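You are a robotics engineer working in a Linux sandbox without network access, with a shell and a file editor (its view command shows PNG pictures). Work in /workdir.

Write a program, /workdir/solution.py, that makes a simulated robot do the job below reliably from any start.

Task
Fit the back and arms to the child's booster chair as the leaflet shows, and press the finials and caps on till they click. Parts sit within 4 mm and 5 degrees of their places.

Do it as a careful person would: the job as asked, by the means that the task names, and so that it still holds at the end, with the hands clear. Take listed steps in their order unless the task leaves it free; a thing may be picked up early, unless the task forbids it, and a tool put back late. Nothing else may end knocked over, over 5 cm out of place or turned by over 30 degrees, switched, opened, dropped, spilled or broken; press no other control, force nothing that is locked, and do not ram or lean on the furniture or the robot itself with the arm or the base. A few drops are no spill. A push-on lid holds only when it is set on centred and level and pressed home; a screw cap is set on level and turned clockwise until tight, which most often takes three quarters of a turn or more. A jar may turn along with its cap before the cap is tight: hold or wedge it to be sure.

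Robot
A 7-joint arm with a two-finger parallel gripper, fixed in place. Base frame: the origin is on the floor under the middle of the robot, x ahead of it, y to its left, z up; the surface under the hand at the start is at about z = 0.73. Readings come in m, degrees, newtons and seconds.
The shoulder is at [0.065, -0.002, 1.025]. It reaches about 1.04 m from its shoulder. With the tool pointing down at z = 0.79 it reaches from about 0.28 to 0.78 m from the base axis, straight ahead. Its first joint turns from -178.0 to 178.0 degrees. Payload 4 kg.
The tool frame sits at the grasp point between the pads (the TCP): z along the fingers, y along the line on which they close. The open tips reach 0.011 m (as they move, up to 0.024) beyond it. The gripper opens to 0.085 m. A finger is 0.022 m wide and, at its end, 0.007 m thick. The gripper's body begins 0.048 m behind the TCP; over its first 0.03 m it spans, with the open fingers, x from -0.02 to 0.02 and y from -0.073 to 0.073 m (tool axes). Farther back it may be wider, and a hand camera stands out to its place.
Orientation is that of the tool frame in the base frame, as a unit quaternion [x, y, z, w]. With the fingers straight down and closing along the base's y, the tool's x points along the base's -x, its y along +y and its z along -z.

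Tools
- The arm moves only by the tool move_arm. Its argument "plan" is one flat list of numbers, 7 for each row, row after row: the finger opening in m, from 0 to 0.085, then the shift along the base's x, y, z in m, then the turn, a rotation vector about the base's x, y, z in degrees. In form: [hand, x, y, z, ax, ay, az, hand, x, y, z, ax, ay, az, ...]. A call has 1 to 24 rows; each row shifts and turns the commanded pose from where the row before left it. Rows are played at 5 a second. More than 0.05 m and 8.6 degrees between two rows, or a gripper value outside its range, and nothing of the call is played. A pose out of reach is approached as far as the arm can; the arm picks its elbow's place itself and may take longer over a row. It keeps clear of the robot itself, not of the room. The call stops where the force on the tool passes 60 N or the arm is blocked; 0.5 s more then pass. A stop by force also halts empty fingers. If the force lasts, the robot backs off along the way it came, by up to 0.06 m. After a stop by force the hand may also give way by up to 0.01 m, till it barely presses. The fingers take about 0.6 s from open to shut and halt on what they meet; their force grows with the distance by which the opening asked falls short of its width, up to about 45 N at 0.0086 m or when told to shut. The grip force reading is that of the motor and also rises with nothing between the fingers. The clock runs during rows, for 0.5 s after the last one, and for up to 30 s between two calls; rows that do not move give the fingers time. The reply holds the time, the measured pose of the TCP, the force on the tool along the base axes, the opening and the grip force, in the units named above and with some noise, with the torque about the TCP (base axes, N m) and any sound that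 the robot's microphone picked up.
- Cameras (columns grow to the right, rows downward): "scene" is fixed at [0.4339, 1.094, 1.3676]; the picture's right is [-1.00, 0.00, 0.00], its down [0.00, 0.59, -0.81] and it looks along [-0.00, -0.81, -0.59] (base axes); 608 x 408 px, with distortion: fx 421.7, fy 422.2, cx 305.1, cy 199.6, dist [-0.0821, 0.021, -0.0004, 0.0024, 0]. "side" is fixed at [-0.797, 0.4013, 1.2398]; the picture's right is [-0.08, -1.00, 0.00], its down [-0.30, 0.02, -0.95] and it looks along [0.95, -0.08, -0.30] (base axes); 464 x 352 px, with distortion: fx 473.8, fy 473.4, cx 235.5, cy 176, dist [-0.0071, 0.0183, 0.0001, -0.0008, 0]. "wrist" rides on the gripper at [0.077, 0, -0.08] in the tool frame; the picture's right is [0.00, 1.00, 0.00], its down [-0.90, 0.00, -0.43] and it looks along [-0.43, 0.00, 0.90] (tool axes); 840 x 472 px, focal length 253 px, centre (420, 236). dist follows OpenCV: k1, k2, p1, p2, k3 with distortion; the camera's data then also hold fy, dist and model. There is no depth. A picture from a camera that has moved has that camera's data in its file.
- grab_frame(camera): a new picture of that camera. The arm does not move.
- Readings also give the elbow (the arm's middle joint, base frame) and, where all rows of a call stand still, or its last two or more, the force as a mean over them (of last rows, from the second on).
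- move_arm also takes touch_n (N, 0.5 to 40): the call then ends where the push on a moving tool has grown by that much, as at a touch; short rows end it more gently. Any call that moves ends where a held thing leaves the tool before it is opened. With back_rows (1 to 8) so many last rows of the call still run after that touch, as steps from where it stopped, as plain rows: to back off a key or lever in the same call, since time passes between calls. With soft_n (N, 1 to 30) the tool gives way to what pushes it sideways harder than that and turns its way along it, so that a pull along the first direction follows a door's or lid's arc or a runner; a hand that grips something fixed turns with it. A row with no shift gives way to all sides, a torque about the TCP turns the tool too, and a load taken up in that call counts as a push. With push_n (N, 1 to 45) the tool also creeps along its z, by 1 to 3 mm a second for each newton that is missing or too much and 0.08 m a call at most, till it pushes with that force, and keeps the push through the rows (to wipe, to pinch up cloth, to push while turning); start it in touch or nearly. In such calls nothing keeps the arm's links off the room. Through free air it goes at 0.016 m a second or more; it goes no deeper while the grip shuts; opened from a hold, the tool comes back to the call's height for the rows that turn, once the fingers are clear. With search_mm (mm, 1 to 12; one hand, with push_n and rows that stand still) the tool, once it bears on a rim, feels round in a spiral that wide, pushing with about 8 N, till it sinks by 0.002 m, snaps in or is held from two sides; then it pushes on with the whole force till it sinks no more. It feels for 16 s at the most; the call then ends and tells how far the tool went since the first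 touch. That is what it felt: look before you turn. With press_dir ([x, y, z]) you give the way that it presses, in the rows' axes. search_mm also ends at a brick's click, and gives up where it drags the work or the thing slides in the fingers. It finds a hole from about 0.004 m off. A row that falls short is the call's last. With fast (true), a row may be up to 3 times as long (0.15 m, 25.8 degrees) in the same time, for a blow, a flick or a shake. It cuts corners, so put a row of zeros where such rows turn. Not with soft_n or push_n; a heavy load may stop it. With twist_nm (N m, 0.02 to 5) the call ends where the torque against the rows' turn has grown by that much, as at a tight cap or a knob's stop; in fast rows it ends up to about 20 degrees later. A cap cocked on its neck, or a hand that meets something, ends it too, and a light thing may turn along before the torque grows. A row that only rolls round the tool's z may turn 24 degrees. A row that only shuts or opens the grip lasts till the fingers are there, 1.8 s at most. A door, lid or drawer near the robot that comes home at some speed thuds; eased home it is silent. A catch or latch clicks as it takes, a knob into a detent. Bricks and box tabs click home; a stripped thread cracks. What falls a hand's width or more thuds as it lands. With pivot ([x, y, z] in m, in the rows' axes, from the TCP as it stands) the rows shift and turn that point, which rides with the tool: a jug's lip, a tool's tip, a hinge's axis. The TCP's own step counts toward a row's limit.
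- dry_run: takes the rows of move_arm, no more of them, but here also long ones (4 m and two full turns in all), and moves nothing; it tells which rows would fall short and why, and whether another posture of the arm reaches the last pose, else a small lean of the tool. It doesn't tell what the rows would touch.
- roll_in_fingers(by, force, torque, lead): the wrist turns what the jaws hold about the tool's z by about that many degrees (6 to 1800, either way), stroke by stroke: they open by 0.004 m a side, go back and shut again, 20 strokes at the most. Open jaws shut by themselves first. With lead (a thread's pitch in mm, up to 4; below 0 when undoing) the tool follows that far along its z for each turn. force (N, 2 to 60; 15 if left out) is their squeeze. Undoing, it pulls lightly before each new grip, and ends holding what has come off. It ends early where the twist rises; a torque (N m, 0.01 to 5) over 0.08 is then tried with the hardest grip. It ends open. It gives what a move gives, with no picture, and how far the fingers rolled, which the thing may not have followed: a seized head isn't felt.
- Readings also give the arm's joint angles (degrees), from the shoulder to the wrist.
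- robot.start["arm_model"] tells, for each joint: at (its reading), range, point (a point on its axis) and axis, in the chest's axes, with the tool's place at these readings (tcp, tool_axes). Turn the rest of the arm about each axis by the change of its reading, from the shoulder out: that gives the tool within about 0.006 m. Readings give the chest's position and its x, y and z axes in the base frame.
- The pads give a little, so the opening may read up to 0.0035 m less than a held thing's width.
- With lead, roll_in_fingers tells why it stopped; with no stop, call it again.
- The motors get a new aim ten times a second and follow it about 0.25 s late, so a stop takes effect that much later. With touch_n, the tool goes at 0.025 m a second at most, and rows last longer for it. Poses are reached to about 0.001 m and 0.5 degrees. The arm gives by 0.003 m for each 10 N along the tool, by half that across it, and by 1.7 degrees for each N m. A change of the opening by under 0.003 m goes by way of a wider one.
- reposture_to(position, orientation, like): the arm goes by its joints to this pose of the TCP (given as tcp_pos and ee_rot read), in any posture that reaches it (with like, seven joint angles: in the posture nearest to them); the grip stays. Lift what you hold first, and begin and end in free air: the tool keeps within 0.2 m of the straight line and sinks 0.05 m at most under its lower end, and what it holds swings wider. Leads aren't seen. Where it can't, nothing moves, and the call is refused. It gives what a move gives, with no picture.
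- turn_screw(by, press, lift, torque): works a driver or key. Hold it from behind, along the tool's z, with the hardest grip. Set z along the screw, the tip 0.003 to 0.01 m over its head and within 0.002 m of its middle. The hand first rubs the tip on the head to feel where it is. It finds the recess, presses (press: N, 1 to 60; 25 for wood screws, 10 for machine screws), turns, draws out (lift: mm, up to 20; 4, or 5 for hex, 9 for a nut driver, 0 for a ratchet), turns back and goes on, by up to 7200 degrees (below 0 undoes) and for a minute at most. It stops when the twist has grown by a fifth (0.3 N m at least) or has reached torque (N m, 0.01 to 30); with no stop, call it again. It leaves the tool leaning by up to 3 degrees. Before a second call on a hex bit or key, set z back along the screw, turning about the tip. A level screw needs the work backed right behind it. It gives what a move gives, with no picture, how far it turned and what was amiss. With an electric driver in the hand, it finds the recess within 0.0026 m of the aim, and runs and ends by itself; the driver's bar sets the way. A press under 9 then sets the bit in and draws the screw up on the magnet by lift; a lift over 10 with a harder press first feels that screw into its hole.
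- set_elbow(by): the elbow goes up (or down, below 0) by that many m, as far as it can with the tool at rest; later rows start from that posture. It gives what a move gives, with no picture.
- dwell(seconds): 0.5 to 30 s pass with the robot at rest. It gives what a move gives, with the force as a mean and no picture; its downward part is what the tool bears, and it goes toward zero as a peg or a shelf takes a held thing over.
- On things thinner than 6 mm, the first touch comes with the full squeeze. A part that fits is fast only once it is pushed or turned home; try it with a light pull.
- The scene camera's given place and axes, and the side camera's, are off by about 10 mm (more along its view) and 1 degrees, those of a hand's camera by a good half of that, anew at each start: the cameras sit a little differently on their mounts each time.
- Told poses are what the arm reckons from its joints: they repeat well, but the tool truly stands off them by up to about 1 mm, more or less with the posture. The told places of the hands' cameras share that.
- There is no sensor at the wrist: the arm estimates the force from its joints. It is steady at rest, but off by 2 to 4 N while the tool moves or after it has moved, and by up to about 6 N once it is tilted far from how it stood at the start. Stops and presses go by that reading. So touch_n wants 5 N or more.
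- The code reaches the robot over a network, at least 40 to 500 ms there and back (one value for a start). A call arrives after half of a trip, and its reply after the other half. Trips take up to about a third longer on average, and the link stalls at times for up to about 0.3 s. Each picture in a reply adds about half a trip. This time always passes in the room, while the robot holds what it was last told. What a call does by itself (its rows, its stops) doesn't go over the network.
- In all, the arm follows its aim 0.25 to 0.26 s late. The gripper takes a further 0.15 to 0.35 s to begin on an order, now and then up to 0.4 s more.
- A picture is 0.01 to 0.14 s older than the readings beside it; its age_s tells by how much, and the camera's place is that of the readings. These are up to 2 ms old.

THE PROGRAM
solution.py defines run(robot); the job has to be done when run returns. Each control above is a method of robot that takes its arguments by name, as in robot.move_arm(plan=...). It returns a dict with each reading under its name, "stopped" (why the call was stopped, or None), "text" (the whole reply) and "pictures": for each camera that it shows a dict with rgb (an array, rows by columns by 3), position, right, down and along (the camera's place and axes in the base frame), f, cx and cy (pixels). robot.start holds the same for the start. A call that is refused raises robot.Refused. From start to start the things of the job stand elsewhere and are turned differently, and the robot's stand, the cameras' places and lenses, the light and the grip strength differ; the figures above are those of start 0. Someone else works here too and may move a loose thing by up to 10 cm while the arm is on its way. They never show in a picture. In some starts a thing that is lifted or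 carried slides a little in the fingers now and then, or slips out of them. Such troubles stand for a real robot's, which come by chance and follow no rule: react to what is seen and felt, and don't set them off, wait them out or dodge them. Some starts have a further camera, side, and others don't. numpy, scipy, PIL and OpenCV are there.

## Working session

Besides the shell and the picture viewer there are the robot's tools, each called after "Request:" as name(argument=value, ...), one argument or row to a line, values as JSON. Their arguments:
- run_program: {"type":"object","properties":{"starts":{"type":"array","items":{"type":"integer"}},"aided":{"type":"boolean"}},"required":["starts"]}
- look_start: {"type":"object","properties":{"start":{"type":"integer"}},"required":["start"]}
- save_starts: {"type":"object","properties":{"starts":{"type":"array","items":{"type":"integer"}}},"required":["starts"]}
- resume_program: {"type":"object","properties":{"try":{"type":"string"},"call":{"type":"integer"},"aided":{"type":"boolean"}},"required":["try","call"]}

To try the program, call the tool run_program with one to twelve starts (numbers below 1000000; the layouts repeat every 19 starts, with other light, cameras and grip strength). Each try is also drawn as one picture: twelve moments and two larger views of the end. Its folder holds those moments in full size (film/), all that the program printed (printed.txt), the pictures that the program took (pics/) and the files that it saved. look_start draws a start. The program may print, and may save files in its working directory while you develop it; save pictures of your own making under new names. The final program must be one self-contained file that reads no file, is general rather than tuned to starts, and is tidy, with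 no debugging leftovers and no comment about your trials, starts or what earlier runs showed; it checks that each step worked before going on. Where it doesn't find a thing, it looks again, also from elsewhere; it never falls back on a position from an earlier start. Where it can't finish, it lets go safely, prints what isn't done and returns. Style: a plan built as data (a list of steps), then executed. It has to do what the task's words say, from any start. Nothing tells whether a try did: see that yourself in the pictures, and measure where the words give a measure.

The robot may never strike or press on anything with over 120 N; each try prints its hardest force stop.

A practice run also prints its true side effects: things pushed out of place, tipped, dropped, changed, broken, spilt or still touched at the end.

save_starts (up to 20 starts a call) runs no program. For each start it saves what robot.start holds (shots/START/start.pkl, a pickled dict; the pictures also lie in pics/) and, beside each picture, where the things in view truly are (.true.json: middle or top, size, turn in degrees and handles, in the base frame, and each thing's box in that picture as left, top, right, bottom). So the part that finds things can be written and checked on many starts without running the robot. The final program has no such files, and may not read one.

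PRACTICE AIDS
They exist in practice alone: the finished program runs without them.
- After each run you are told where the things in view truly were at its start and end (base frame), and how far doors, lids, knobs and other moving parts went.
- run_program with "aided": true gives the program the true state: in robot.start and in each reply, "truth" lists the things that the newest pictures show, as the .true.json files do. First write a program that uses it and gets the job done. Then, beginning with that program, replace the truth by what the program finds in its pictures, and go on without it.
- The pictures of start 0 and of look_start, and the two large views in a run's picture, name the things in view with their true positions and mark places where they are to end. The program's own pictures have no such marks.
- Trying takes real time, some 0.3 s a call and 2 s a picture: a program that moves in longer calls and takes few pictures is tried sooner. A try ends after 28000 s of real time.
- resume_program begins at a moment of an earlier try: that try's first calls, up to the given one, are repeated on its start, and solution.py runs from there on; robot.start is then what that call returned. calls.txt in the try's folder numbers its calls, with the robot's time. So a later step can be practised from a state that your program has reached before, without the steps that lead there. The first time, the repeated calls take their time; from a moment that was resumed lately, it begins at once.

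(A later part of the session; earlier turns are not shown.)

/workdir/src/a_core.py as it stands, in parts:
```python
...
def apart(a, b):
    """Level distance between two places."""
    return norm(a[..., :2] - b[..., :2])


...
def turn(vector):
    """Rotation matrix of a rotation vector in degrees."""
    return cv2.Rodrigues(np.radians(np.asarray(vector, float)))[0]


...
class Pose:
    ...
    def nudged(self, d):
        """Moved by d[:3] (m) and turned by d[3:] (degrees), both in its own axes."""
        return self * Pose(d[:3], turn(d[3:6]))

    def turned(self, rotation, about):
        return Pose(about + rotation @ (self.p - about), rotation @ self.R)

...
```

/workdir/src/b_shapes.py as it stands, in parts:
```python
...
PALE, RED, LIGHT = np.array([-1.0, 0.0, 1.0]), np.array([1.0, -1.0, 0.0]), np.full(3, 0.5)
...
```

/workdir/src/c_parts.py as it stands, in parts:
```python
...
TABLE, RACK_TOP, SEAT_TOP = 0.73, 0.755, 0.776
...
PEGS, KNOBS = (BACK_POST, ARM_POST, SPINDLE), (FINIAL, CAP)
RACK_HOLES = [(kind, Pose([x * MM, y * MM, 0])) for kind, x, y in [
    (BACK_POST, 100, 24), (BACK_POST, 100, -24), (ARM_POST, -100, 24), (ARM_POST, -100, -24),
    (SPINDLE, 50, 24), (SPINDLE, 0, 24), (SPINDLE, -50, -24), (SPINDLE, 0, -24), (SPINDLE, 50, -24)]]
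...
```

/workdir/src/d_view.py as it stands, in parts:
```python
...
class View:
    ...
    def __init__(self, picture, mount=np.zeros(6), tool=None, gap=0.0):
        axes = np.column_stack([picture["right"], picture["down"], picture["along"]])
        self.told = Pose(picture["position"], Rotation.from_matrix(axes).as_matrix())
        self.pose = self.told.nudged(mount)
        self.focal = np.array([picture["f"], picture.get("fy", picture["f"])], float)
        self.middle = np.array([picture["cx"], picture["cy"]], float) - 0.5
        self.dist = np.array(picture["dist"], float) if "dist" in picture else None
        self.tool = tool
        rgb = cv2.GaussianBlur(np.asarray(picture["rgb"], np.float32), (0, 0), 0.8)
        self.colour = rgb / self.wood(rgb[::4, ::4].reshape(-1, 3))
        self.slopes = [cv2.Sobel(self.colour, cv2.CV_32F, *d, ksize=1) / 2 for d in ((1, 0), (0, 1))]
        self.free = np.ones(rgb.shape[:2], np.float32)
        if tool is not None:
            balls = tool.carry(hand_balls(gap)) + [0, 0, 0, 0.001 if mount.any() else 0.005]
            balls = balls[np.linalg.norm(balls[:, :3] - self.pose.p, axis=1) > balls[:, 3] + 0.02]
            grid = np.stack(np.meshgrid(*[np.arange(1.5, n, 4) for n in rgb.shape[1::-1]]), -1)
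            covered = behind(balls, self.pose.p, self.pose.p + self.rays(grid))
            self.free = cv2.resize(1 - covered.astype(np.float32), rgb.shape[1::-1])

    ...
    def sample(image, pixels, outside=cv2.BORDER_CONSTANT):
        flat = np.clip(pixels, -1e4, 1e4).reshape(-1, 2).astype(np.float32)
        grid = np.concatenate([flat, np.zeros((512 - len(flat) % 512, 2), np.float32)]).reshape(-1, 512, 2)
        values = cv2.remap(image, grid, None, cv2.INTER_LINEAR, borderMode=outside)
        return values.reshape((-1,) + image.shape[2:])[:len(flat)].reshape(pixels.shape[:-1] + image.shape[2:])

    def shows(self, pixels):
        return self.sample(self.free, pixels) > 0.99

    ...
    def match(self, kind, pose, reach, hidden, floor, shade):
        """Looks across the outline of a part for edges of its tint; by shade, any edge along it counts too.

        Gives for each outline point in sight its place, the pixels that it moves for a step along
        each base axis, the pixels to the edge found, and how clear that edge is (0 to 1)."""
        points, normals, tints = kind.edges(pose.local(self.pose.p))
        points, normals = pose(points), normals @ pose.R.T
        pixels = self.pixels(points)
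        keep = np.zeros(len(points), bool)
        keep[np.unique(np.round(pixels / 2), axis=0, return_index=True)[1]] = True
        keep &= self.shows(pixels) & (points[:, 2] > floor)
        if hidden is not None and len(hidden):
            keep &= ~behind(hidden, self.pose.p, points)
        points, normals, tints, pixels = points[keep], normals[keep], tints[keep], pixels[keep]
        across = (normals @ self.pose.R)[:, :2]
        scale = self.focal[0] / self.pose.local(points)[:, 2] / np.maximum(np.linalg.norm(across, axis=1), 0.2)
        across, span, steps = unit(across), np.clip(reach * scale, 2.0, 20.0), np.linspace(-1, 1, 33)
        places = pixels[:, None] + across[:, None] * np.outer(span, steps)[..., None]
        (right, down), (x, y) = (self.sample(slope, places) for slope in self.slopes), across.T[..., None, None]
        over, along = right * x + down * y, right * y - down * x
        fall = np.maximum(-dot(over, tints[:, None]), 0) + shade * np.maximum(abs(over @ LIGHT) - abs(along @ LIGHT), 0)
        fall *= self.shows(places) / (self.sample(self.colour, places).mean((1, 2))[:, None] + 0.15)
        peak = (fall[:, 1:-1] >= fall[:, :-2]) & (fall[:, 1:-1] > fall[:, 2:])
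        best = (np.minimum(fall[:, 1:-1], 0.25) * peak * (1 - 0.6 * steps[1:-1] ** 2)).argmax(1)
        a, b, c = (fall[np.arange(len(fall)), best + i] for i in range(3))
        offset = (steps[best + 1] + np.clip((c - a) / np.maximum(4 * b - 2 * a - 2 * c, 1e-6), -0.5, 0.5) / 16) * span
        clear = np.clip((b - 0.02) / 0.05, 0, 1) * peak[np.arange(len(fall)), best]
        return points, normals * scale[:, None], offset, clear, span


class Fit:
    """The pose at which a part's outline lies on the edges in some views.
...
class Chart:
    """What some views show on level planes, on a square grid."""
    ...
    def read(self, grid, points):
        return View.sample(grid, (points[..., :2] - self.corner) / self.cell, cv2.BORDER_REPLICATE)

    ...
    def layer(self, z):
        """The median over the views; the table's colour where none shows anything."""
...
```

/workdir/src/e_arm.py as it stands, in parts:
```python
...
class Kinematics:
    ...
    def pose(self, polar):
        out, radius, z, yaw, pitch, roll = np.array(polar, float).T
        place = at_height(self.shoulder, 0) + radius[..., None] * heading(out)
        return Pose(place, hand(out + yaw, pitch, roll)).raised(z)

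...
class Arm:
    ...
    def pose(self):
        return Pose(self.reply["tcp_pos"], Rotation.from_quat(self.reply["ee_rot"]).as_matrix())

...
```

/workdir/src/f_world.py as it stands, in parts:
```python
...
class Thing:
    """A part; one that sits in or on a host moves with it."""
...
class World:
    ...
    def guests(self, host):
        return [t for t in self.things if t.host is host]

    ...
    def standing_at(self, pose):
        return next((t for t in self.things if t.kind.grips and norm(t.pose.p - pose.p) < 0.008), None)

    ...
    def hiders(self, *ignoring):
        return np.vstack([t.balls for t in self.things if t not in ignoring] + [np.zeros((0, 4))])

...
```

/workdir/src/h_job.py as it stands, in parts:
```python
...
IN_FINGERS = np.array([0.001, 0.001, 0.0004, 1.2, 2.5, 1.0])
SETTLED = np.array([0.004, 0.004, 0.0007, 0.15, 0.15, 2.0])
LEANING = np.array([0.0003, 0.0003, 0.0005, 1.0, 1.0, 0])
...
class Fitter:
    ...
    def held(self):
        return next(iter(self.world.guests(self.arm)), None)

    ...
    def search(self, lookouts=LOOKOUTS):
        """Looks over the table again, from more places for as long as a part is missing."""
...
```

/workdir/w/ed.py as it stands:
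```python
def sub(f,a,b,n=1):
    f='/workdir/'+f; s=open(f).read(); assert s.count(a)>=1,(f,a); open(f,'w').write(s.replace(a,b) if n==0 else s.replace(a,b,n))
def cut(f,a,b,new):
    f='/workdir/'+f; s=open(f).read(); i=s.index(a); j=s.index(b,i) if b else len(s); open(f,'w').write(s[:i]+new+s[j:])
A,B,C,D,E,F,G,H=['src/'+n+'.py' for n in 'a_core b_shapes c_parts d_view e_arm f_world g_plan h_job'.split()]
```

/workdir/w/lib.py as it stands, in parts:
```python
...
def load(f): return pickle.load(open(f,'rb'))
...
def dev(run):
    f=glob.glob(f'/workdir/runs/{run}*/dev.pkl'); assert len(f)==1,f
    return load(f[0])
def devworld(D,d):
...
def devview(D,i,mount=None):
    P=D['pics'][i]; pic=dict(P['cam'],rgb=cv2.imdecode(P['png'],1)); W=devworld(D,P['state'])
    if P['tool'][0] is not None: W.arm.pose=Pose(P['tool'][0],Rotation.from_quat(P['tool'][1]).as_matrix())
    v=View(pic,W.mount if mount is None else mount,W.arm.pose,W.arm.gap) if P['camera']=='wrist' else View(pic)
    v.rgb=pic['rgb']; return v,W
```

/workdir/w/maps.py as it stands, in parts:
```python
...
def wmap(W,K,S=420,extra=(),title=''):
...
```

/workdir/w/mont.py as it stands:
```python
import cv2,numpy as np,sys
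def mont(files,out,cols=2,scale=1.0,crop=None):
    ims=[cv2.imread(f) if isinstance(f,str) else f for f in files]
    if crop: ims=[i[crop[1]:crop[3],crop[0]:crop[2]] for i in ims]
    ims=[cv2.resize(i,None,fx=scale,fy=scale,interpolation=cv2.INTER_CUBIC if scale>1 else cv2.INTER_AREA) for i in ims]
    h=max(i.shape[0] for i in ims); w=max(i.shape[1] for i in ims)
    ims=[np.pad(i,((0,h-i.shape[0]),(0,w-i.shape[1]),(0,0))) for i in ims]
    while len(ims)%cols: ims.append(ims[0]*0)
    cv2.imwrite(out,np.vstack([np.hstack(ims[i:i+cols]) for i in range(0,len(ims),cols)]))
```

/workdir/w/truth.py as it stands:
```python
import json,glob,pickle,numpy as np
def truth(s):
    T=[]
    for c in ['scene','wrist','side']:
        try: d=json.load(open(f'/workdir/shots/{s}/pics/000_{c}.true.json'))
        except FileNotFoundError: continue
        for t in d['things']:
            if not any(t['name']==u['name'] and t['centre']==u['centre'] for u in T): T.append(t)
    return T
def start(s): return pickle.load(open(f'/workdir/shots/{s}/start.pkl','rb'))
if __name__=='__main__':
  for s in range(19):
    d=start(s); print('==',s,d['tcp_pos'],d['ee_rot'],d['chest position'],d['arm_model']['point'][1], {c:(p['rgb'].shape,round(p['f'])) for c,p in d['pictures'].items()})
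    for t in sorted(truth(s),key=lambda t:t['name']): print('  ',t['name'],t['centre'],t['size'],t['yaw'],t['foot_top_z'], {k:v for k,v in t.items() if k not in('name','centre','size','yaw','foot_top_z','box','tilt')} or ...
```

View /workdir/w/o.png

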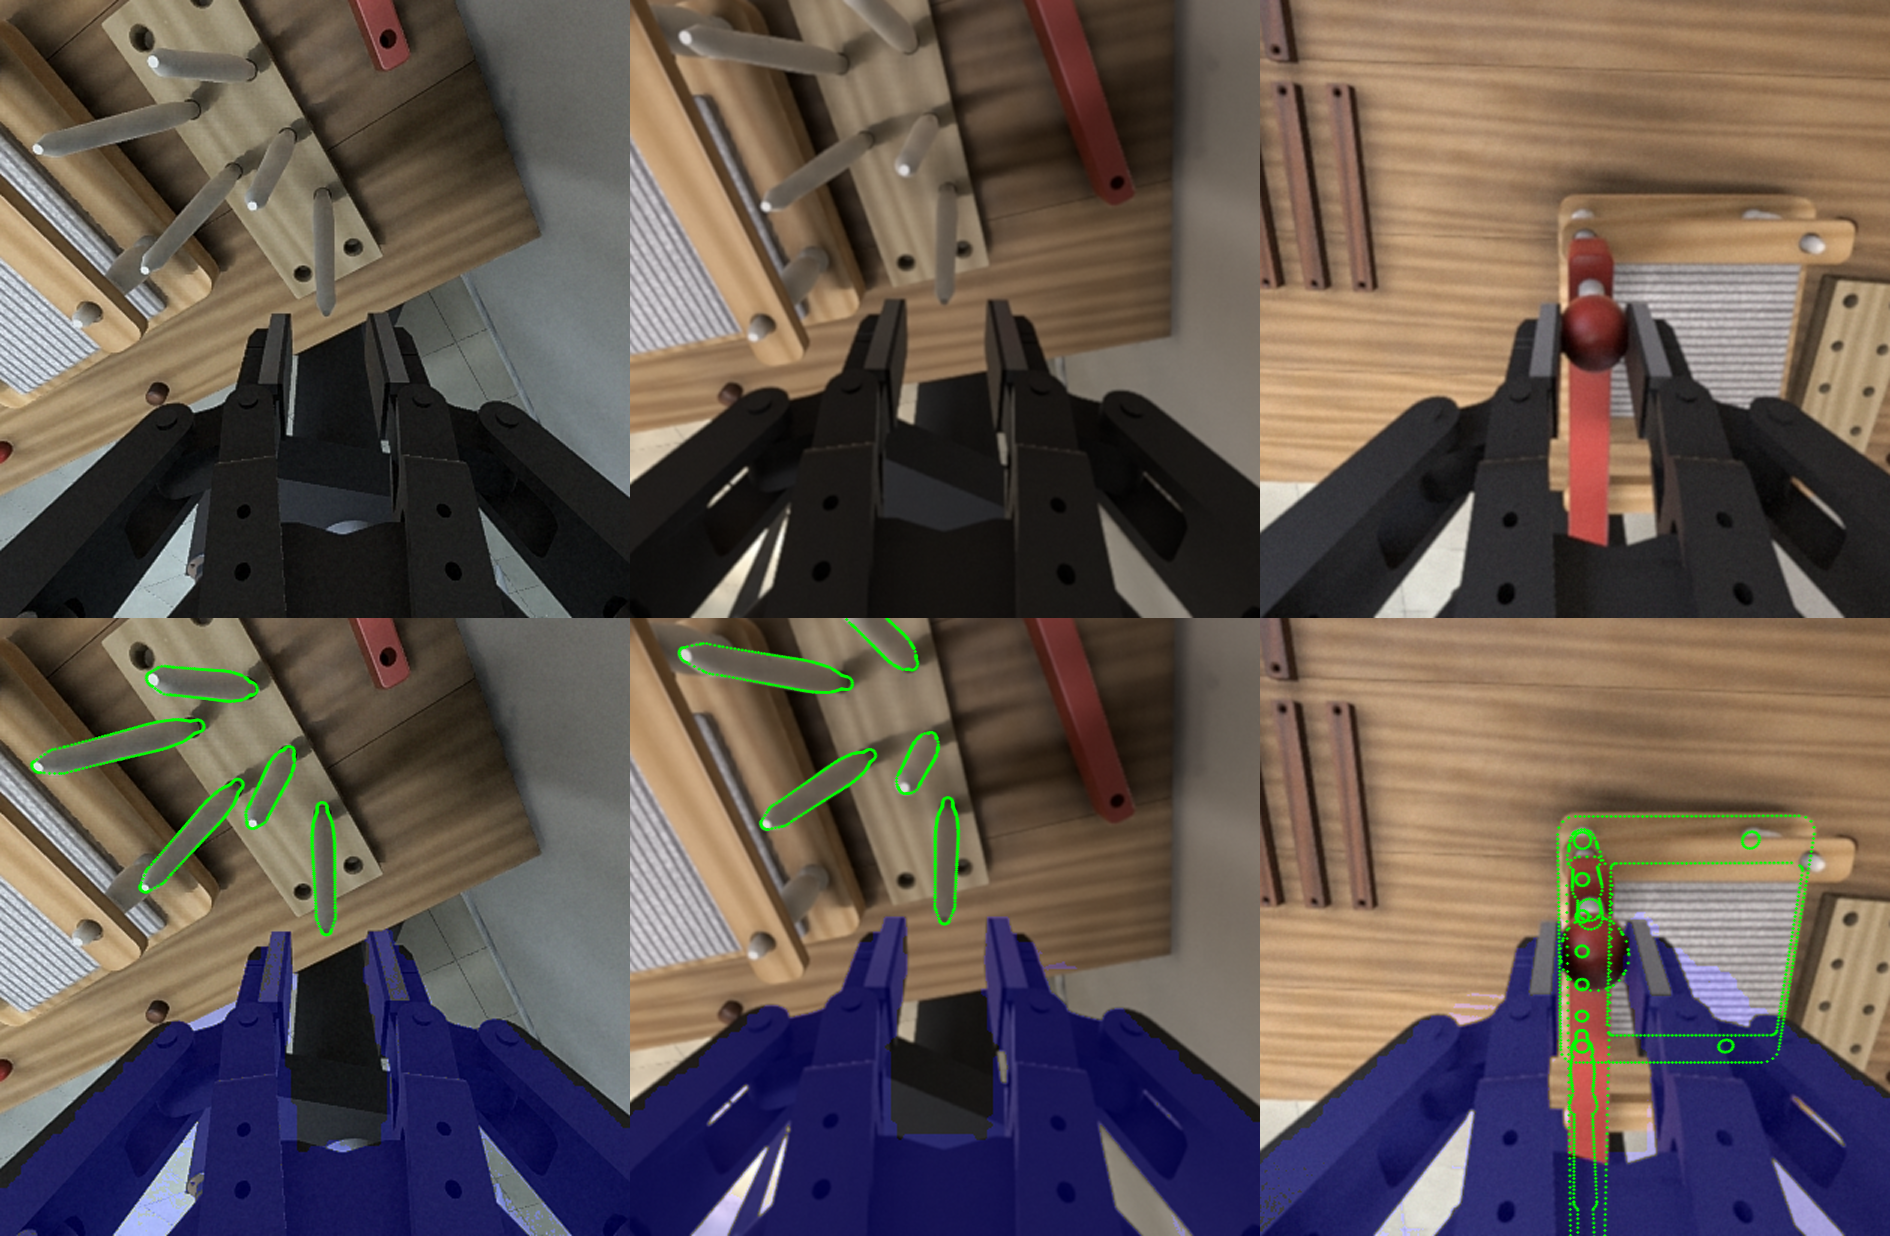

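```bash
cd /workdir/w && cat > t.py <<'E'
from lib import *
ims=[]
for run,i in [('018_start9',35),('018_start2',38),('018_start13',29),('018_start13',50)]:
    D=dev(run); v,W=devview(D,i)
    L=np.log(v.colour+0.1)[60:330,240:600]
    a=(v.colour@PALE)/(v.colour.mean(-1)+0.15); a=a[60:330,240:600]
    b=L@PALE; c=L@np.array([.5,-1,.5])
    g=lambda x,k:cv2.cvtColor(np.uint8(np.clip(128+k*x,0,255)),cv2.COLOR_GRAY2BGR)
    ims.append(np.vstack([v.rgb[60:330,240:600,::-1],g(b,200),g(c,800),g(b*.3+c,500)]))
cv2.imwrite('o.png',np.hstack(ims))
E
python3 t.py
```

```text
(no output)
```

View /workdir/w/o.png

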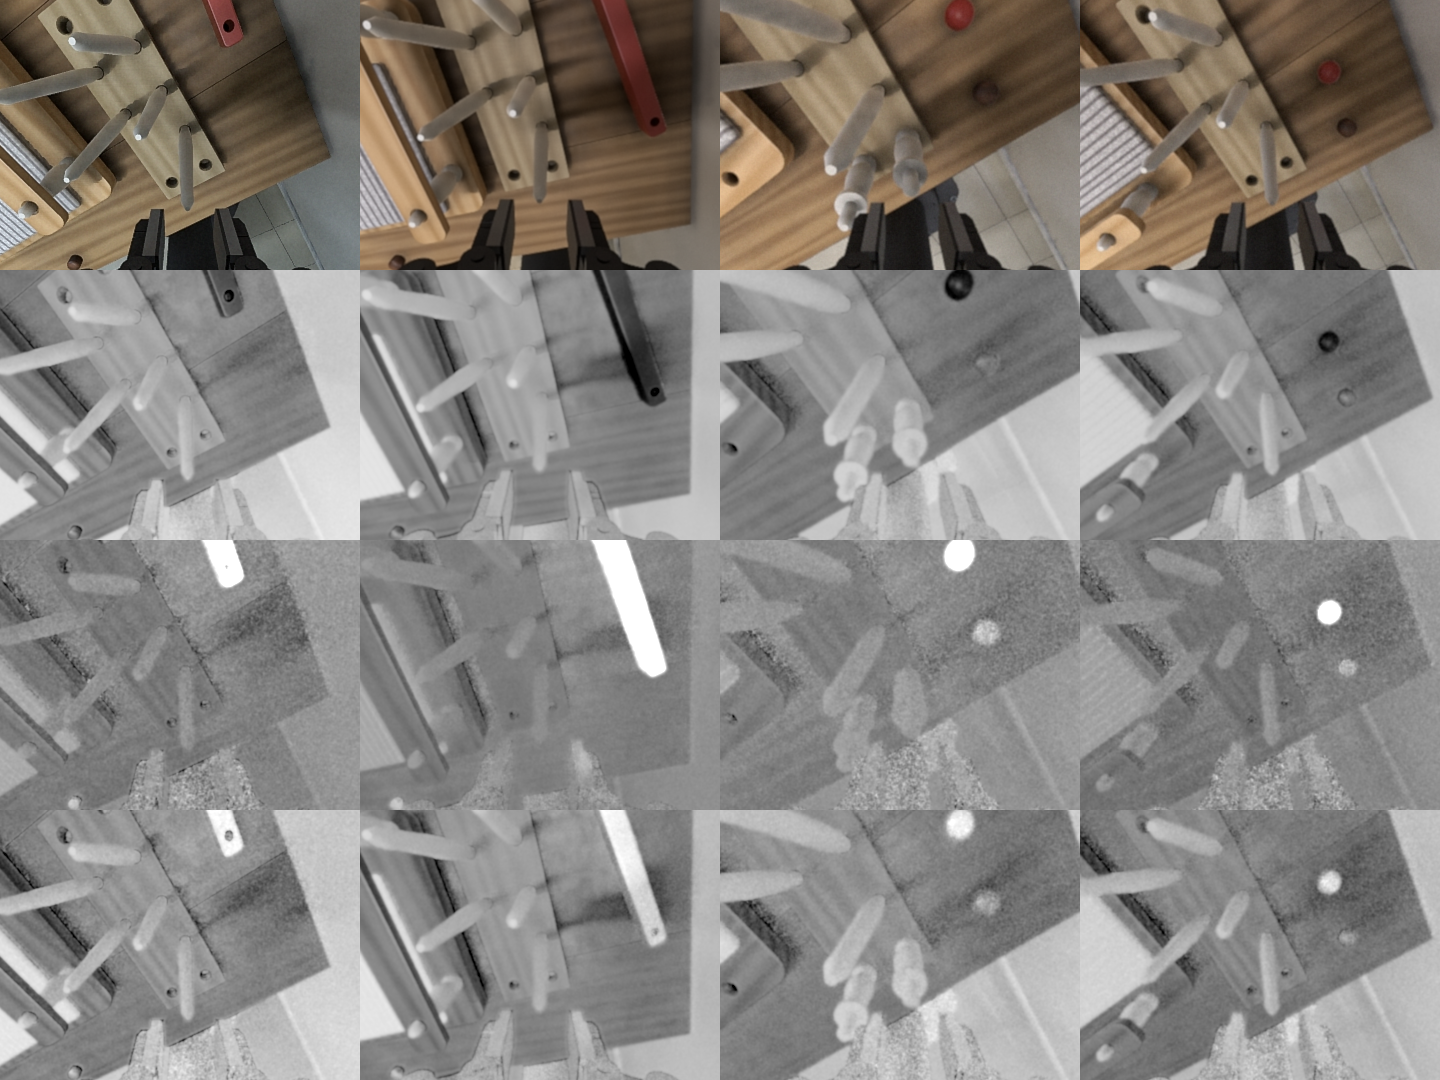

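```bash
cd /workdir/w && cat held_t.py; python3 - <<'E'
from lib import *
D=dev('018_start13'); print(D['pics'][30]['truth'][:3])
E
cat > misses.py <<'E'
import sys,glob,re,collections
for pat in sys.argv[1:]:
  for f in sorted(glob.glob(f'/workdir/runs/{pat}*/dev.txt')):
    out=[];inl=False
    for l in open(f):
        m=re.search(r'== fit \(state \d+\) (.*?) *$',l)
        if m: kind=m.group(1)
        if '== lower' in l: inl=True; out.append([kind,0,0]); continue
        if inl and ('== ' in l or '!!' in l):
            inl=False
            if '!!' in l: out[-1][2]='!'
        if inl and 'TOUCH' in l: out[-1][1]+=1
    txt=open(f).read()
    print(f.split('/')[-2],' '.join(f"{k.replace(' ','')[:5]}{n}{x or ''}" for k,n,x in out),'| thuds',txt.count('thud'),'| t',re.findall(r'\[ *\d+ +([\d.]+)\]',txt)[-1])
E
python3 misses.py 018
```

```text
from lib import *
import copy
def Sh(z,r,t):
    s=Shoulder(z,r); s.tint=t; return s
def kinds(ver):
    if ver==0: return {k.name:Kind(k.name,k.solids) for k in (BACK_POST,ARM_POST,SPINDLE)}
    return {'back post':Kind('back post',BACK_POST.solids,[Sh(75,11.0,DARK),Sh(75,7.6,LIGHT)]),
            'arm post':Kind('arm post',ARM_POST.solids,[Sh(75,11.0,DARK),Sh(75,5,LIGHT)]),'spindle':SPINDLE}
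cases=[]
for f in sorted(glob.glob('/workdir/runs/01[567]*/dev.pkl')):
    D=load(f); last=None
    for i,P in enumerate(D['pics']):
        h=[j for j,t in enumerate(P['state']['things']) if t[3]=='arm']
        if h and h[0]!=last and P['state']['things'][h[0]][0]!='armrest': cases.append((f.split('/')[-2][2:],P['truth'],*devview(D,i)))
        last=h[0] if h else None
HY=[(0,0),(0,3),(0,-3),(0,7),(0,-7),(5,0),(9,0),(13,0),(18,0)]
for name,T,v,W in cases:
    h=W.held; pads=W.arm.pose.nudged([0,0,0.014,0,0,0]); out=f'{name:10s} {h.kind.name:9s}'
    seat=W.fit(W.seat,[v],SETTLED,0.005).pose
    if T:
        off=seat.p-np.array([t for t in T if 'seat' in t['name']][0]['centre']); off[2]=0
        t=min(T,key=lambda t:apart(np.array(t['centre']),h.pose.p))
        out+=' true %5.1f %5.1f %4.0f'%tuple((np.array(t['centre'])+off-h.pose([0,0,h.kind.solids[0].z[[0,-1]].mean()]))@pads.R*1000)+f" t{t['tilt']}"
    for ver,sh in ((0,0),(1,0),(1,0.15)):
        k=kinds(ver)[h.kind.name]; vv=v; hid=W.hiders(h)
        R=[]
        for s,p in HY:
            g=h.pose.turned(turn(pads.R[:,1]*p),pads.p).raised(-s*MM)
            fit=Fit(k,g,[vv],IN_FINGERS*[1,1,5 if s else 1,1,1,1],0.004,hid,0.778,frame=pads,shade=sh)
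            R.append((fit.support+fit.ends,(fit.pose([0,0,-.018])-h.pose([0,0,-.018]))@pads.R*1000))
        b=max(R[1:],key=lambda r:r[0]-10*(norm(r[1]-R[0][1])<2))
        out+=f' | {R[0][0]:.2f} {R[0][1][0]:4.1f} {R[0][1][1]:4.1f}: {b[0]:.2f} {b[1][0]:3.0f} {b[1][2]:2.0f}'
    print(out)
[{'name': 'booster chair seat', 'centre': [0.459, 0.371, 0.759], 'size': [0.26, 0.23, 0.058], 'yaw': 47.0, 'tilt': 0, 'foot_top_z': [0.73, 0.788]}, {'name': 'chair back post', 'centre': [0.318, 0.355, 0.864], 'size': [0.023, 0.023, 0.217], 'yaw': 2.0, 'tilt': 0, 'foot_top_z': [0.755, 0.972]}, {'name': 'chair back post', 'centre': [0.466, 0.513, 0.864], 'size': [0.023, 0.023, 0.217], 'yaw': -28.0, 'tilt': 0, 'foot_top_z': [0.755, 0.972]}]
018_start13 backp0 backp1 armpo1 armpo0 armre1 armre0 spind0 spind1 spind1 spind1 spind0 crest0 finia0 finia1 cap0 cap0 | thuds 0 | t 580.5
018_start2 backp3 backp0 armpo0 armpo0 armre0 armre0 | thuds 0 | t 283.6
018_start5  | thuds 0 | t 298.3
018_start9 backp0 backp0 armpo1 armpo0 armre0 armre0 | thuds 0 | t 243.7
```

```bash
cd /workdir/w && cp -r ../src src_old3 && python3 - <<'E'
from ed import *
sub(D,"""        self.slopes = [cv2.Sobel(self.colour, cv2.CV_32F, *d, ksize=1) / 2 for d in ((1, 0), (0, 1))]
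""","""        self.slopes = [cv2.Sobel(np.log(self.colour + 0.15), cv2.CV_32F, *d, ksize=1) / 2 for d in ((1, 0), (0, 1))]
""")
sub(D,"""        fall *= self.shows(places) / (self.sample(self.colour, places).mean((1, 2))[:, None] + 0.15)
""","""        fall *= self.shows(places)
""")
E
cat > bench.py <<'E'
from lib import *
import lib
def cases():
    A,B=[],[]
    for f in sorted(glob.glob('/workdir/runs/01[78]*/dev.pkl')):
        D=load(f)
        for i,P in enumerate(D['pics']):
            th=P['state']['things']
            if len(th)<12 or P['camera']!='wrist' or not P['truth']: continue
            h=[t for t in th if t[3]=='arm']
            try: v,W=devview(D,i)
            except Exception as e: print(f,i,e); continue
            if h and W.held.kind in PEGS: B.append((f.split('/')[-2][2:]+f':{i}',P['truth'],v,W))
            elif not h and W.arm.gap>0.02 and W.guests(W.rack):
                t=min(W.guests(W.rack),key=lambda t:apart(t.pose.p,W.arm.pose.p))
                if apart(t.pose.p,W.arm.pose.p)<0.02: A.append((f.split('/')[-2][2:]+f':{i}',t,v,W))
    return A,B
A,B=cases()
def settint(t):
    for k in PEGS: k.solids[0].tint=np.array(t,float)
for tint,sh in [((-1,0,1),0),((-2,0,2),0),((-.5,-1.5,2),0),((-.8,-2,2.8),0),((0,-3,3),0),((-.8,-2,2.8),0.2)]:
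    settint(tint); sup=[];fal=[]
    for n,t,v,W in A:
        sup.append(W.fit(t,[v],LEANING,shade=sh).support)
        for _,pl in RACK_HOLES:
            p=W.rack.pose*pl
            if not W.standing_at(p):
                g=Thing(t.kind,p,W.rack); f=W.fit(g,[v],LEANING,shade=sh)
                if f.count>30: fal.append(f.support)
    err={k.name:[] for k in PEGS}; hs=[]
    for n,T,v,W in B:
        h=W.held; pads=W.arm.pose.nudged([0,0,0.016,0,0,0]); seat=W.fit(W.seat,[v],SETTLED,0.005).pose
        off=seat.p-np.array([t for t in T if 'seat' in t['name']][0]['centre']); off[2]=0
        t=min(T,key=lambda t:apart(np.array(t['centre']),h.pose.p))
        fits=[Fit(h.kind,h.pose.turned(turn(pads.R[:,1]*p),pads.p),[v],IN_FINGERS,0.004,W.hiders(h),0.778,frame=pads,shade=sh) for p in (0,3,-3)]
        fit=max(fits,key=lambda f:f.support+f.ends+0.35*(f is fits[0])); hs.append((fit.support,fit.ends))
        err[h.kind.name].append(((np.array(t['centre'])+off-fit.pose([0,0,h.kind.solids[0].z[[0,-1]].mean()]))@pads.R*1000)[:2])
    print(tint,sh,'rack',np.round(np.percentile(sup,[0,10,50]),2),'false',np.round(np.percentile(fal,[50,90,100]),2),'held',np.round(np.median(hs,0),2))
    for k,e in err.items(): print('     ',k,len(e),np.round(np.median(e,0),2),np.round(np.percentile(abs(e-np.median(e,0)),75,axis=0),2))
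E
python3 bench.py
```

```text
(-1, 0, 1) 0 rack [0.04 0.16 0.41] false [0.03 0.09 0.17] held [0.52 0.17]
      back post 46 [-0.59  0.68] [1.16 0.89]
      arm post 29 [-0.67  0.91] [1.09 0.54]
      spindle 16 [0.01 0.01] [1.43 0.66]
(-2, 0, 2) 0 rack [0.18 0.37 0.6 ] false [0.05 0.13 0.28] held [0.64 0.37]
      back post 46 [-0.74  0.8 ] [1.23 0.82]
      arm post 29 [-0.68  0.77] [1.08 0.53]
      spindle 16 [0.07 0.01] [1.3 0.6]
(-0.5, -1.5, 2) 0 rack [0.1  0.28 0.54] false [0.04 0.09 0.19] held [0.6 0.3]
      back post 46 [-0.78  0.82] [1.13 0.78]
      arm post 29 [-0.6   0.73] [1.16 0.52]
      spindle 16 [-0.01  0.02] [1.29 0.6 ]
(-0.8, -2, 2.8) 0 rack [0.23 0.41 0.6 ] false [0.06 0.14 0.24] held [0.63 0.38]
      back post 46 [-0.81  0.85] [1.18 0.83]
      arm post 29 [-0.63  0.74] [1.   0.55]
      spindle 16 [0.05 0.02] [1.57 0.59]
(0, -3, 3) 0 rack [0.23 0.39 0.6 ] false [0.07 0.14 0.18] held [0.62 0.36]
      back post 46 [-0.73  0.81] [1.18 0.77]
      arm post 29 [-0.62  0.8 ] [1.04 0.54]
      spindle 16 [-0.05  0.  ] [1.6  0.58]
(-0.8, -2, 2.8) 0.2 rack [0.31 0.5  0.68] false [0.08 0.16 0.33] held [0.7  0.55]
      back post 46 [-0.79  0.7 ] [1.08 0.73]
      arm post 29 [-0.71  0.75] [0.96 0.55]
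      spindle 16 [-0.2   0.03] [1.33 0.58]
```

```bash
cd /workdir && cut -c1-150 runs/018_start5/dev.txt | grep -v "PIC\|== let_go\|== press\|== lower\|move [0-9]*  \[" | tail -n +2 | head -90
```

```text
[  3   8.9]   repo 0  [0.3299 1.0699] [58  0  0  0] F [0.8, 0.6, 0.0] T [-0.1, -0.06, -0.34] gap 85.0
[ 13  20.9]     find_seat True
[ 13  20.9]     find_rack True
[ 15  28.9]     fit_rack 0.8206406603597833
[ 15  28.9]     find_loose None
[ 15  28.9]     find_loose [0.147 0.674 0.73 ]
[ 15  28.9]     find_loose [0.304 0.773 0.73 ]
[ 15  28.9]     find_loose [0.282 0.444 0.73 ]
[ 15  28.9]     find_loose [0.403 0.298 0.73 ]
[ 15  28.9]     find_loose [0.231 0.488 0.73 ]
[ 15  28.9]     find_loose [0.506 0.203 0.73 ]
[ 15  28.9] == search (state 1) 
[ 25  51.1]     fit_rack 0.7971392157001148
[ 25  51.1]     find_loose None
[ 31  61.7]     fit_rack 0.5791402196584571
[ 31  61.7]     find_loose None
[ 31  61.7] == draw_seat_near (state 2)
[ 31  61.7] == rearrange (state 3) finial  
[ 31  61.7] == take (state 4) cost 0.3 finial
[ 33  69.0]     fit finial  sup 1.00 n 36 [0.4 0.1 0.  0.  0.  0. ] lean 0.0
[ 34  71.8]   move 9 {'touch_n': 8.0} [0.4974 0.7558] [64 -3  0  0] F [-1.1, -0.8, 2.2] T [0.14, -0.4, -0.2] gap 40.2
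[ 36  75.1] == set_down (state 5) cost 0.3 finial
[ 38  80.1]   move 9 {'touch_n': 8.0} [0.5552 0.7563] [77  0  0  0] F [0.5, -0.4, 0.4] T [0.1, -0.09, -0.04] gap 22.6 stopped in row 9: TOUCH; the com
[ 40  82.4] == rearrange (state 7) finial  
[ 40  82.4] == take (state 8) cost 2.0 finial
[ 42  87.8]     fit finial  sup 1.00 n 41 [0.3 0.2 0.  0.  0.  0. ] lean 0.0
[ 43  90.5]   move 9 {'touch_n': 8.0} [0.4559 0.756 ] [ 41  34 -10   0] F [1.2, 1.9, 2.5] T [-0.28, -0.17, -0.08] gap 40.6
[ 45  93.2] == set_down (state 9) cost 2.0 finial
[ 47 101.2]   move 9 {'touch_n': 8.0} [0.4544 0.7561] [  35 -104  -10    0] F [1.0, 1.0, 2.3] T [-0.17, 0.09, 0.06] gap 22.6 stopped in row 9: TOUCH; 
[ 49 103.6] == rearrange (state 11) cap  
[ 49 103.6] == take (state 12) cost 0.0 cap
[ 51 111.2]     fit cap  sup 0.89 n 37 [ 0.3 -0.3  0.   0.   0.   0. ] lean 0.0
[ 52 114.0]   move 9 {'touch_n': 8.0} [0.5162 0.7567] [71  4  0  0] F [0.9, -1.6, 2.1] T [0.36, 0.06, -0.14] gap 39.4
[ 54 116.5] == set_down (state 13) cost 0.0 cap
[ 56 120.2]   move 9 {'touch_n': 8.0} [0.53   0.7566] [83  0  0  0] F [0.4, -0.7, 6.6] T [-0.21, -0.06, -0.19] gap 20.7
[ 58 123.0] == pull (state 15) cost 1.8 seat
[ 60 129.0]     fit seat  sup 0.59 n 154 [-2.   0.4  0.   0.   0.   0.1] lean 0.0
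[ 61 132.5]   move 9 {'touch_n': 8.0} [0.8172 0.7959] [57 -2 24  0] F [-0.1, 1.4, 0.4] T [-0.24, -0.16, -0.19] gap 71.0
[ 62 138.0]   move 24 {'touch_n': 30.0} [0.7041 0.807 ] [58 -2 25  0] F [2.8, 3.7, 9.1] T [-0.04, -0.41, -0.1] gap 71.4
[ 63 141.4]   move 14 {'touch_n': 30.0} [0.6359 0.8069] [58 -2 25  0] F [4.5, 7.0, 9.6] T [-0.35, -0.09, -0.2] gap 71.4
[ 64 143.2]   move 3 {'touch_n': 30.0} [0.6376 0.8072] [58 -2 24  0] F [-1.4, -2.7, 9.1] T [-0.21, -0.24, -0.15] gap 69.8
[ 65 144.5] == search (state 16)
[ 75 156.7]     find_seat True
[ 75 156.7]     fit_rack 0.8388630212873924
[ 75 156.7]     find_loose None
[ 85 171.3]     fit_rack 0.786349698573577
[ 85 171.3]     find_loose None
[ 91 181.1]     fit_rack 0.5614397928053028
[ 91 181.1]     find_loose None
[ 91 181.1] == pull (state 17) cost 0.5 seat
[ 93 187.7]     fit seat  sup 0.54 n 168 [-2.8  0.3  0.   0.   0.   0.1] lean 0.0
[ 94 190.5]   move 9 {'touch_n': 8.0} [0.7941 0.797 ] [57 -2 20  0] F [0.5, 1.4, 0.9] T [-0.22, -0.2, -0.07] gap 69.8
[ 95 196.0]   move 24 {'touch_n': 30.0} [0.6809 0.8068] [58 -2 21  0] F [4.8, 5.6, 7.4] T [-0.25, 0.0, -0.07] gap 70.6
[ 96 198.4]   move 9 {'touch_n': 30.0} [0.6358 0.8067] [58 -2 21  0] F [4.8, 6.8, 9.0] T [-0.3, -0.17, 0.09] gap 71.0
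[ 97 199.7]   move 3 {'touch_n': 30.0} [0.6369 0.8068] [58 -2 20  0] F [-0.1, -3.9, 7.6] T [-0.21, 0.09, -0.1] gap 71.0
[ 98 200.9] == search (state 18)
[108 214.5]     find_seat True
[108 214.5]     fit_rack 0.8390797616646627
[108 214.5]     find_loose None
[118 230.2]     fit_rack 0.7809199419587856
[118 230.2]     find_loose None
[124 239.9]     fit_rack 0.569778744795033
[124 239.9]     find_loose None
[124 239.9] == pull (state 19) cost 0.2 seat
[126 246.9]     fit seat  sup 0.56 n 190 [-0.1  0.2  0.   0.   0.   0. ] lean 0.0
[127 249.7]   move 9 {'touch_n': 8.0} [0.7504 0.7963] [57 -2 12  0] F [0.7, 0.9, 0.8] T [-0.21, -0.15, -0.06] gap 70.6
[128 255.2]   move 24 {'touch_n': 30.0} [0.6397 0.8044] [58 -2 13  0] F [7.1, 10.4, 5.0] T [-0.14, -0.03, -0.01] gap 71.0
[129 256.0]   move 1 {'touch_n': 30.0} [0.6346 0.8043] [58 -2 13  0] F [9.0, 10.6, 4.6] T [-0.19, 0.13, 0.08] gap 71.0
[130 257.3]   move 3 {'touch_n': 30.0} [0.6355 0.8009] [58 -3 12  0] F [2.7, 2.3, 2.9] T [-0.17, -0.06, 0.0] gap 70.6
[131 259.3] == search (state 20)
[141 271.9]     fit_rack 0.8360331419189965
[141 271.9]     find_loose None
[144 279.8]   set_ 0 {'by': 0.15} [0.4474 1.0318] [106  -1   0   0] F [-0.7, -0.5, -0.4] T [0.09, -0.17, -0.26] gap 0.0 out of reach, approached as fa
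[152 287.8]     fit_rack 0.7803459101135675
[152 287.8]     find_loose None
[158 298.3]     fit_rack 0.5632482166107928
[158 298.3]     find_loose None
[158 298.3] == lay_out (state 21)
[158 298.3] == fit (state 22) back post 
[158 298.3] == rearrange (state 23) back post 
[158 298.3] Traceback (most recent call last):
  File "solution.py", line 1594, in dev_run
    attempt(job, PLAN[Dev.step]._replace(action=getattr(Fitter, PLAN[Dev.step].action.__name__)))
    ~~~~~~~^^^^^^^^^^^^^^^^^^^^^^^^^^^^^^^^^^^^^^^^^^^^^^^^^^^^^^^^^^^^^^^^^^^^^^^^^^^^^^^^^^^^^^
  File "solution.py", line 1482, in attempt
    return step.action(fitter, *step.arguments)
           ~~~~~~~~~~~^^^^^^^^^^^^^^^^^^^^^^^^^
  File "solution.py", line 1577, in g
    try: return f(self, *a, **k)
                ~^^^^^^^^^^^^^^^
```

View /workdir/runs/018_start5/film.png

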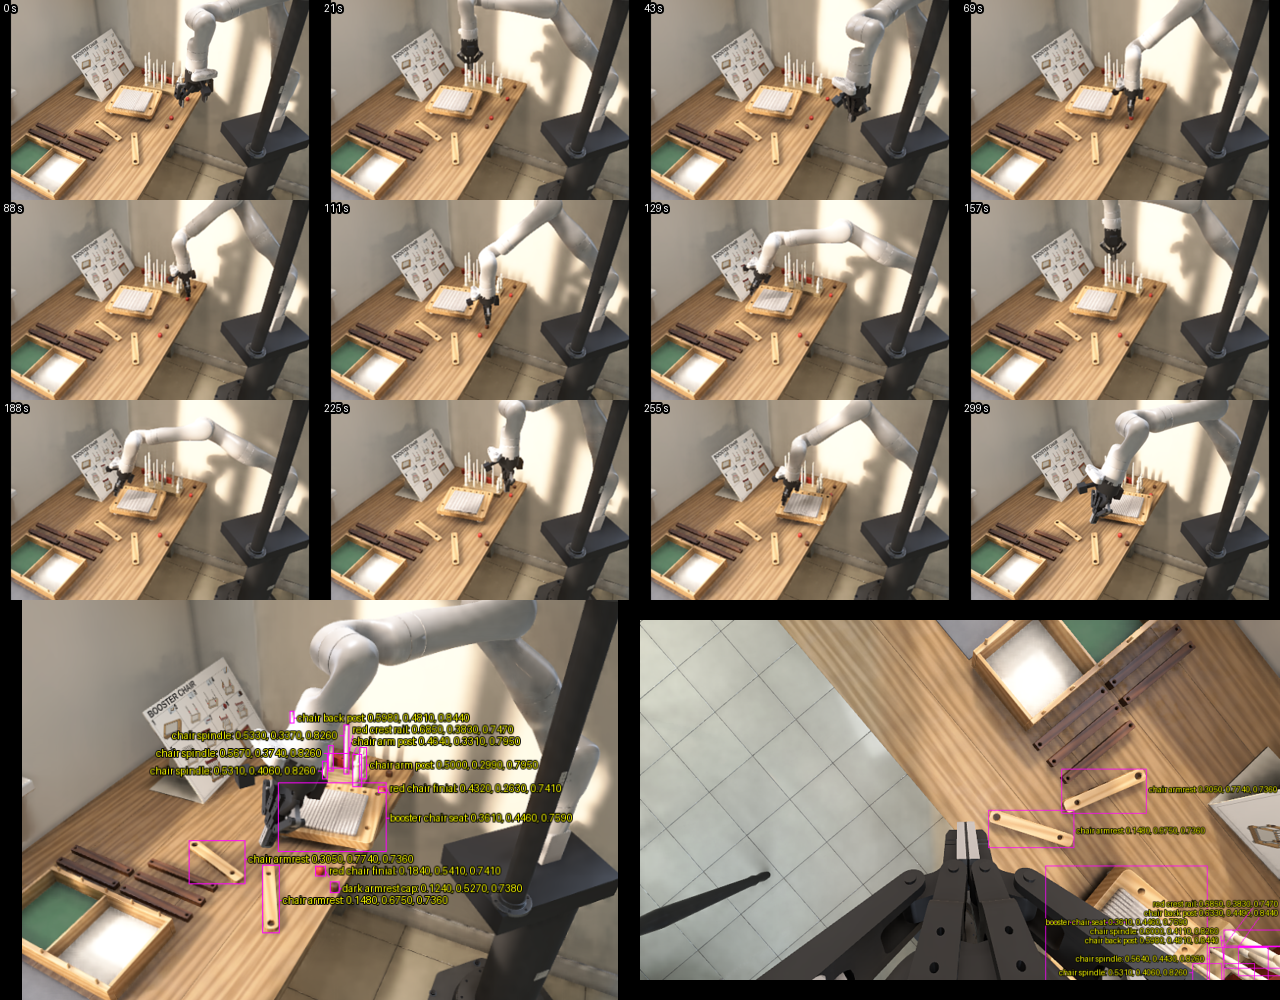

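```bash
cd /workdir/w && cat > t.py <<'E'
from lib import *
from maps import wmap
D=dev('018_start5'); vs=[devview(D,i,D['states'][2]['mount'])[0] for i in range(6)]
W=devworld(D,D['states'][2]); m=wmap(W,W.kin,S=560)
ch=Chart(vs,W.seat.pose.p,0.7,0.004); L=ch.layer(TABLE+0.01)
a=np.uint8(np.clip((np.exp(L)*1.15-0.15)*[170,130,90],0,255))[::-1,:,::-1]
G=W.ground; b=a.copy(); b[(abs(G.wall)<0.003)[::-1]]=(0,0,255); b[(abs(G.edge)<0.002)[::-1]]=(0,255,0)
top=np.hstack([cv2.resize(x,(560,560)) for x in (a,b)]+[cv2.copyMakeBorder(m,0,560-m.shape[0],0,0,0)])
cv2.imwrite('o.png',np.vstack([top,np.hstack([vs[0].rgb[...,::-1],vs[1].rgb[...,::-1]])]))
E
python3 t.py
```

```text
(no output)
```

View /workdir/w/o.png

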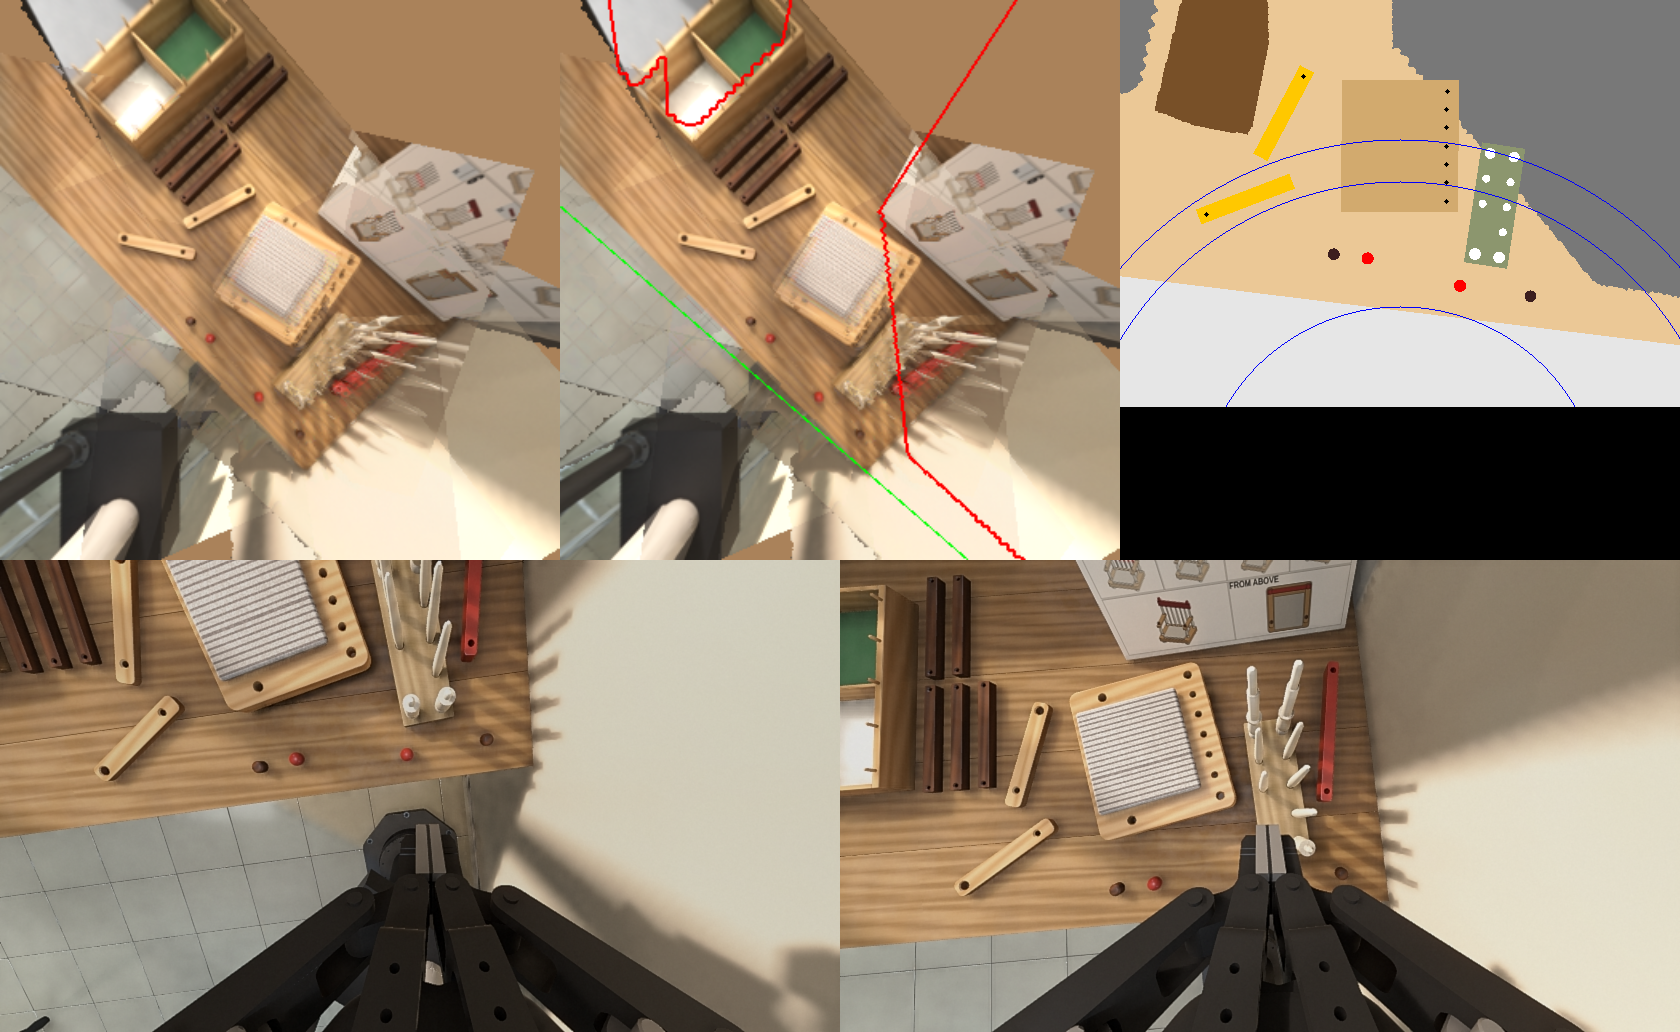

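```bash
cd /workdir/w && cat mkworlds.py survey.py | head -40; cat > surveys.py <<'E'
from lib import *
def surveys(pats=('01[5-9]','0[2-9]?')):
    seen=set()
    for f in sorted([f for p in pats for f in glob.glob(f'/workdir/runs/{p}_start*/dev.pkl')],reverse=True):
        s=int(f.split('start')[1].split('/')[0].split('_')[0])
        if s in seen: continue
        D=load(f)
        st=[d for d in D['states'] if len(d['things'])>10 and d['call']>5]
        if not st or D['states'][0]['name']!='survey' or len(D['pics'])<6: continue
        seen.add(s); d=st[0]
        yield s,[devview(D,i,d['mount'])[0] for i in range(6)],devworld(D,d)
if __name__=='__main__': print([s for s,_,_ in surveys()])
E
python3 surveys.py
```

```text
from kin_t import *
import lib
D={}
for s in SV:
    W,K=world_from(s); W.ground.chart.views=None; W.ground.chart.layers={}; D[s]=(W,K)
pickle.dump({s:dict(K=K.__dict__,ground=(W.ground.wall,W.ground.edge,W.ground.clutter,W.ground.chart.corner),things=[(t.kind.name,t.pose.p,t.pose.R,t.host is not None) for t in W.things]) for s,(W,K) in D.items()},open('worlds.pkl','wb'))
import pickle
def run(robot):
    arm=Arm(robot); K=arm.kin; log=[]
    def snap(name):
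        P=arm.picture(); log.append(dict(name=name,pic=P,p=arm.measured.p,R=arm.measured.R,gap=arm.gap))
        if name=='A': print(arm.reply['time'],arm.reply['joint angles'])
    T=robot.start['truth']
    seat=[t for t in T if 'seat' in t['name']][0]; S=np.array(seat['centre']); az=K.outward(S); sy=seat['yaw']
    def polar(r,a,z): return at_height(K.shoulder+r*heading(a),z)
    arm.tidy_up(az); arm.opening=0.085; arm.move(Pose(polar(0.40,az,1.06),hand(az,10)),rest=1); snap('A')
    arm.opening=0.0
    arm.move(Pose(polar(0.50,az+22,1.08),hand(az+22,20)),rest=1); snap('C')
    arm.move(Pose(polar(0.52,az-22,1.08),hand(az-22,20)),rest=1); snap('B')
    R=min(K.radius(S),0.64)
    arm.move(Pose(polar(R-0.03,az,1.02),hand(az-90,0)),rest=1); snap('D')
    R=min(K.radius(S),0.67)
    arm.move(Pose(polar(R,az,0.89),hand(az-90,0)),rest=1); snap('E')
    arm.move(Pose(polar(R-0.03,az,0.89),hand(az,20)),rest=1); snap('F')
    arm.opening=0.085
    arm.move(Pose(polar(R,az,0.89),hand(az+90,0)),rest=1); snap('G')
    arm.move(Pose(polar(R,az,0.89),hand(az+155,0)),rest=1); snap('H')
    pickle.dump(dict(log=log,start=robot.start),open('log.pkl','wb'))
[9, 5, 2, 13, 14, 11, 4]
```

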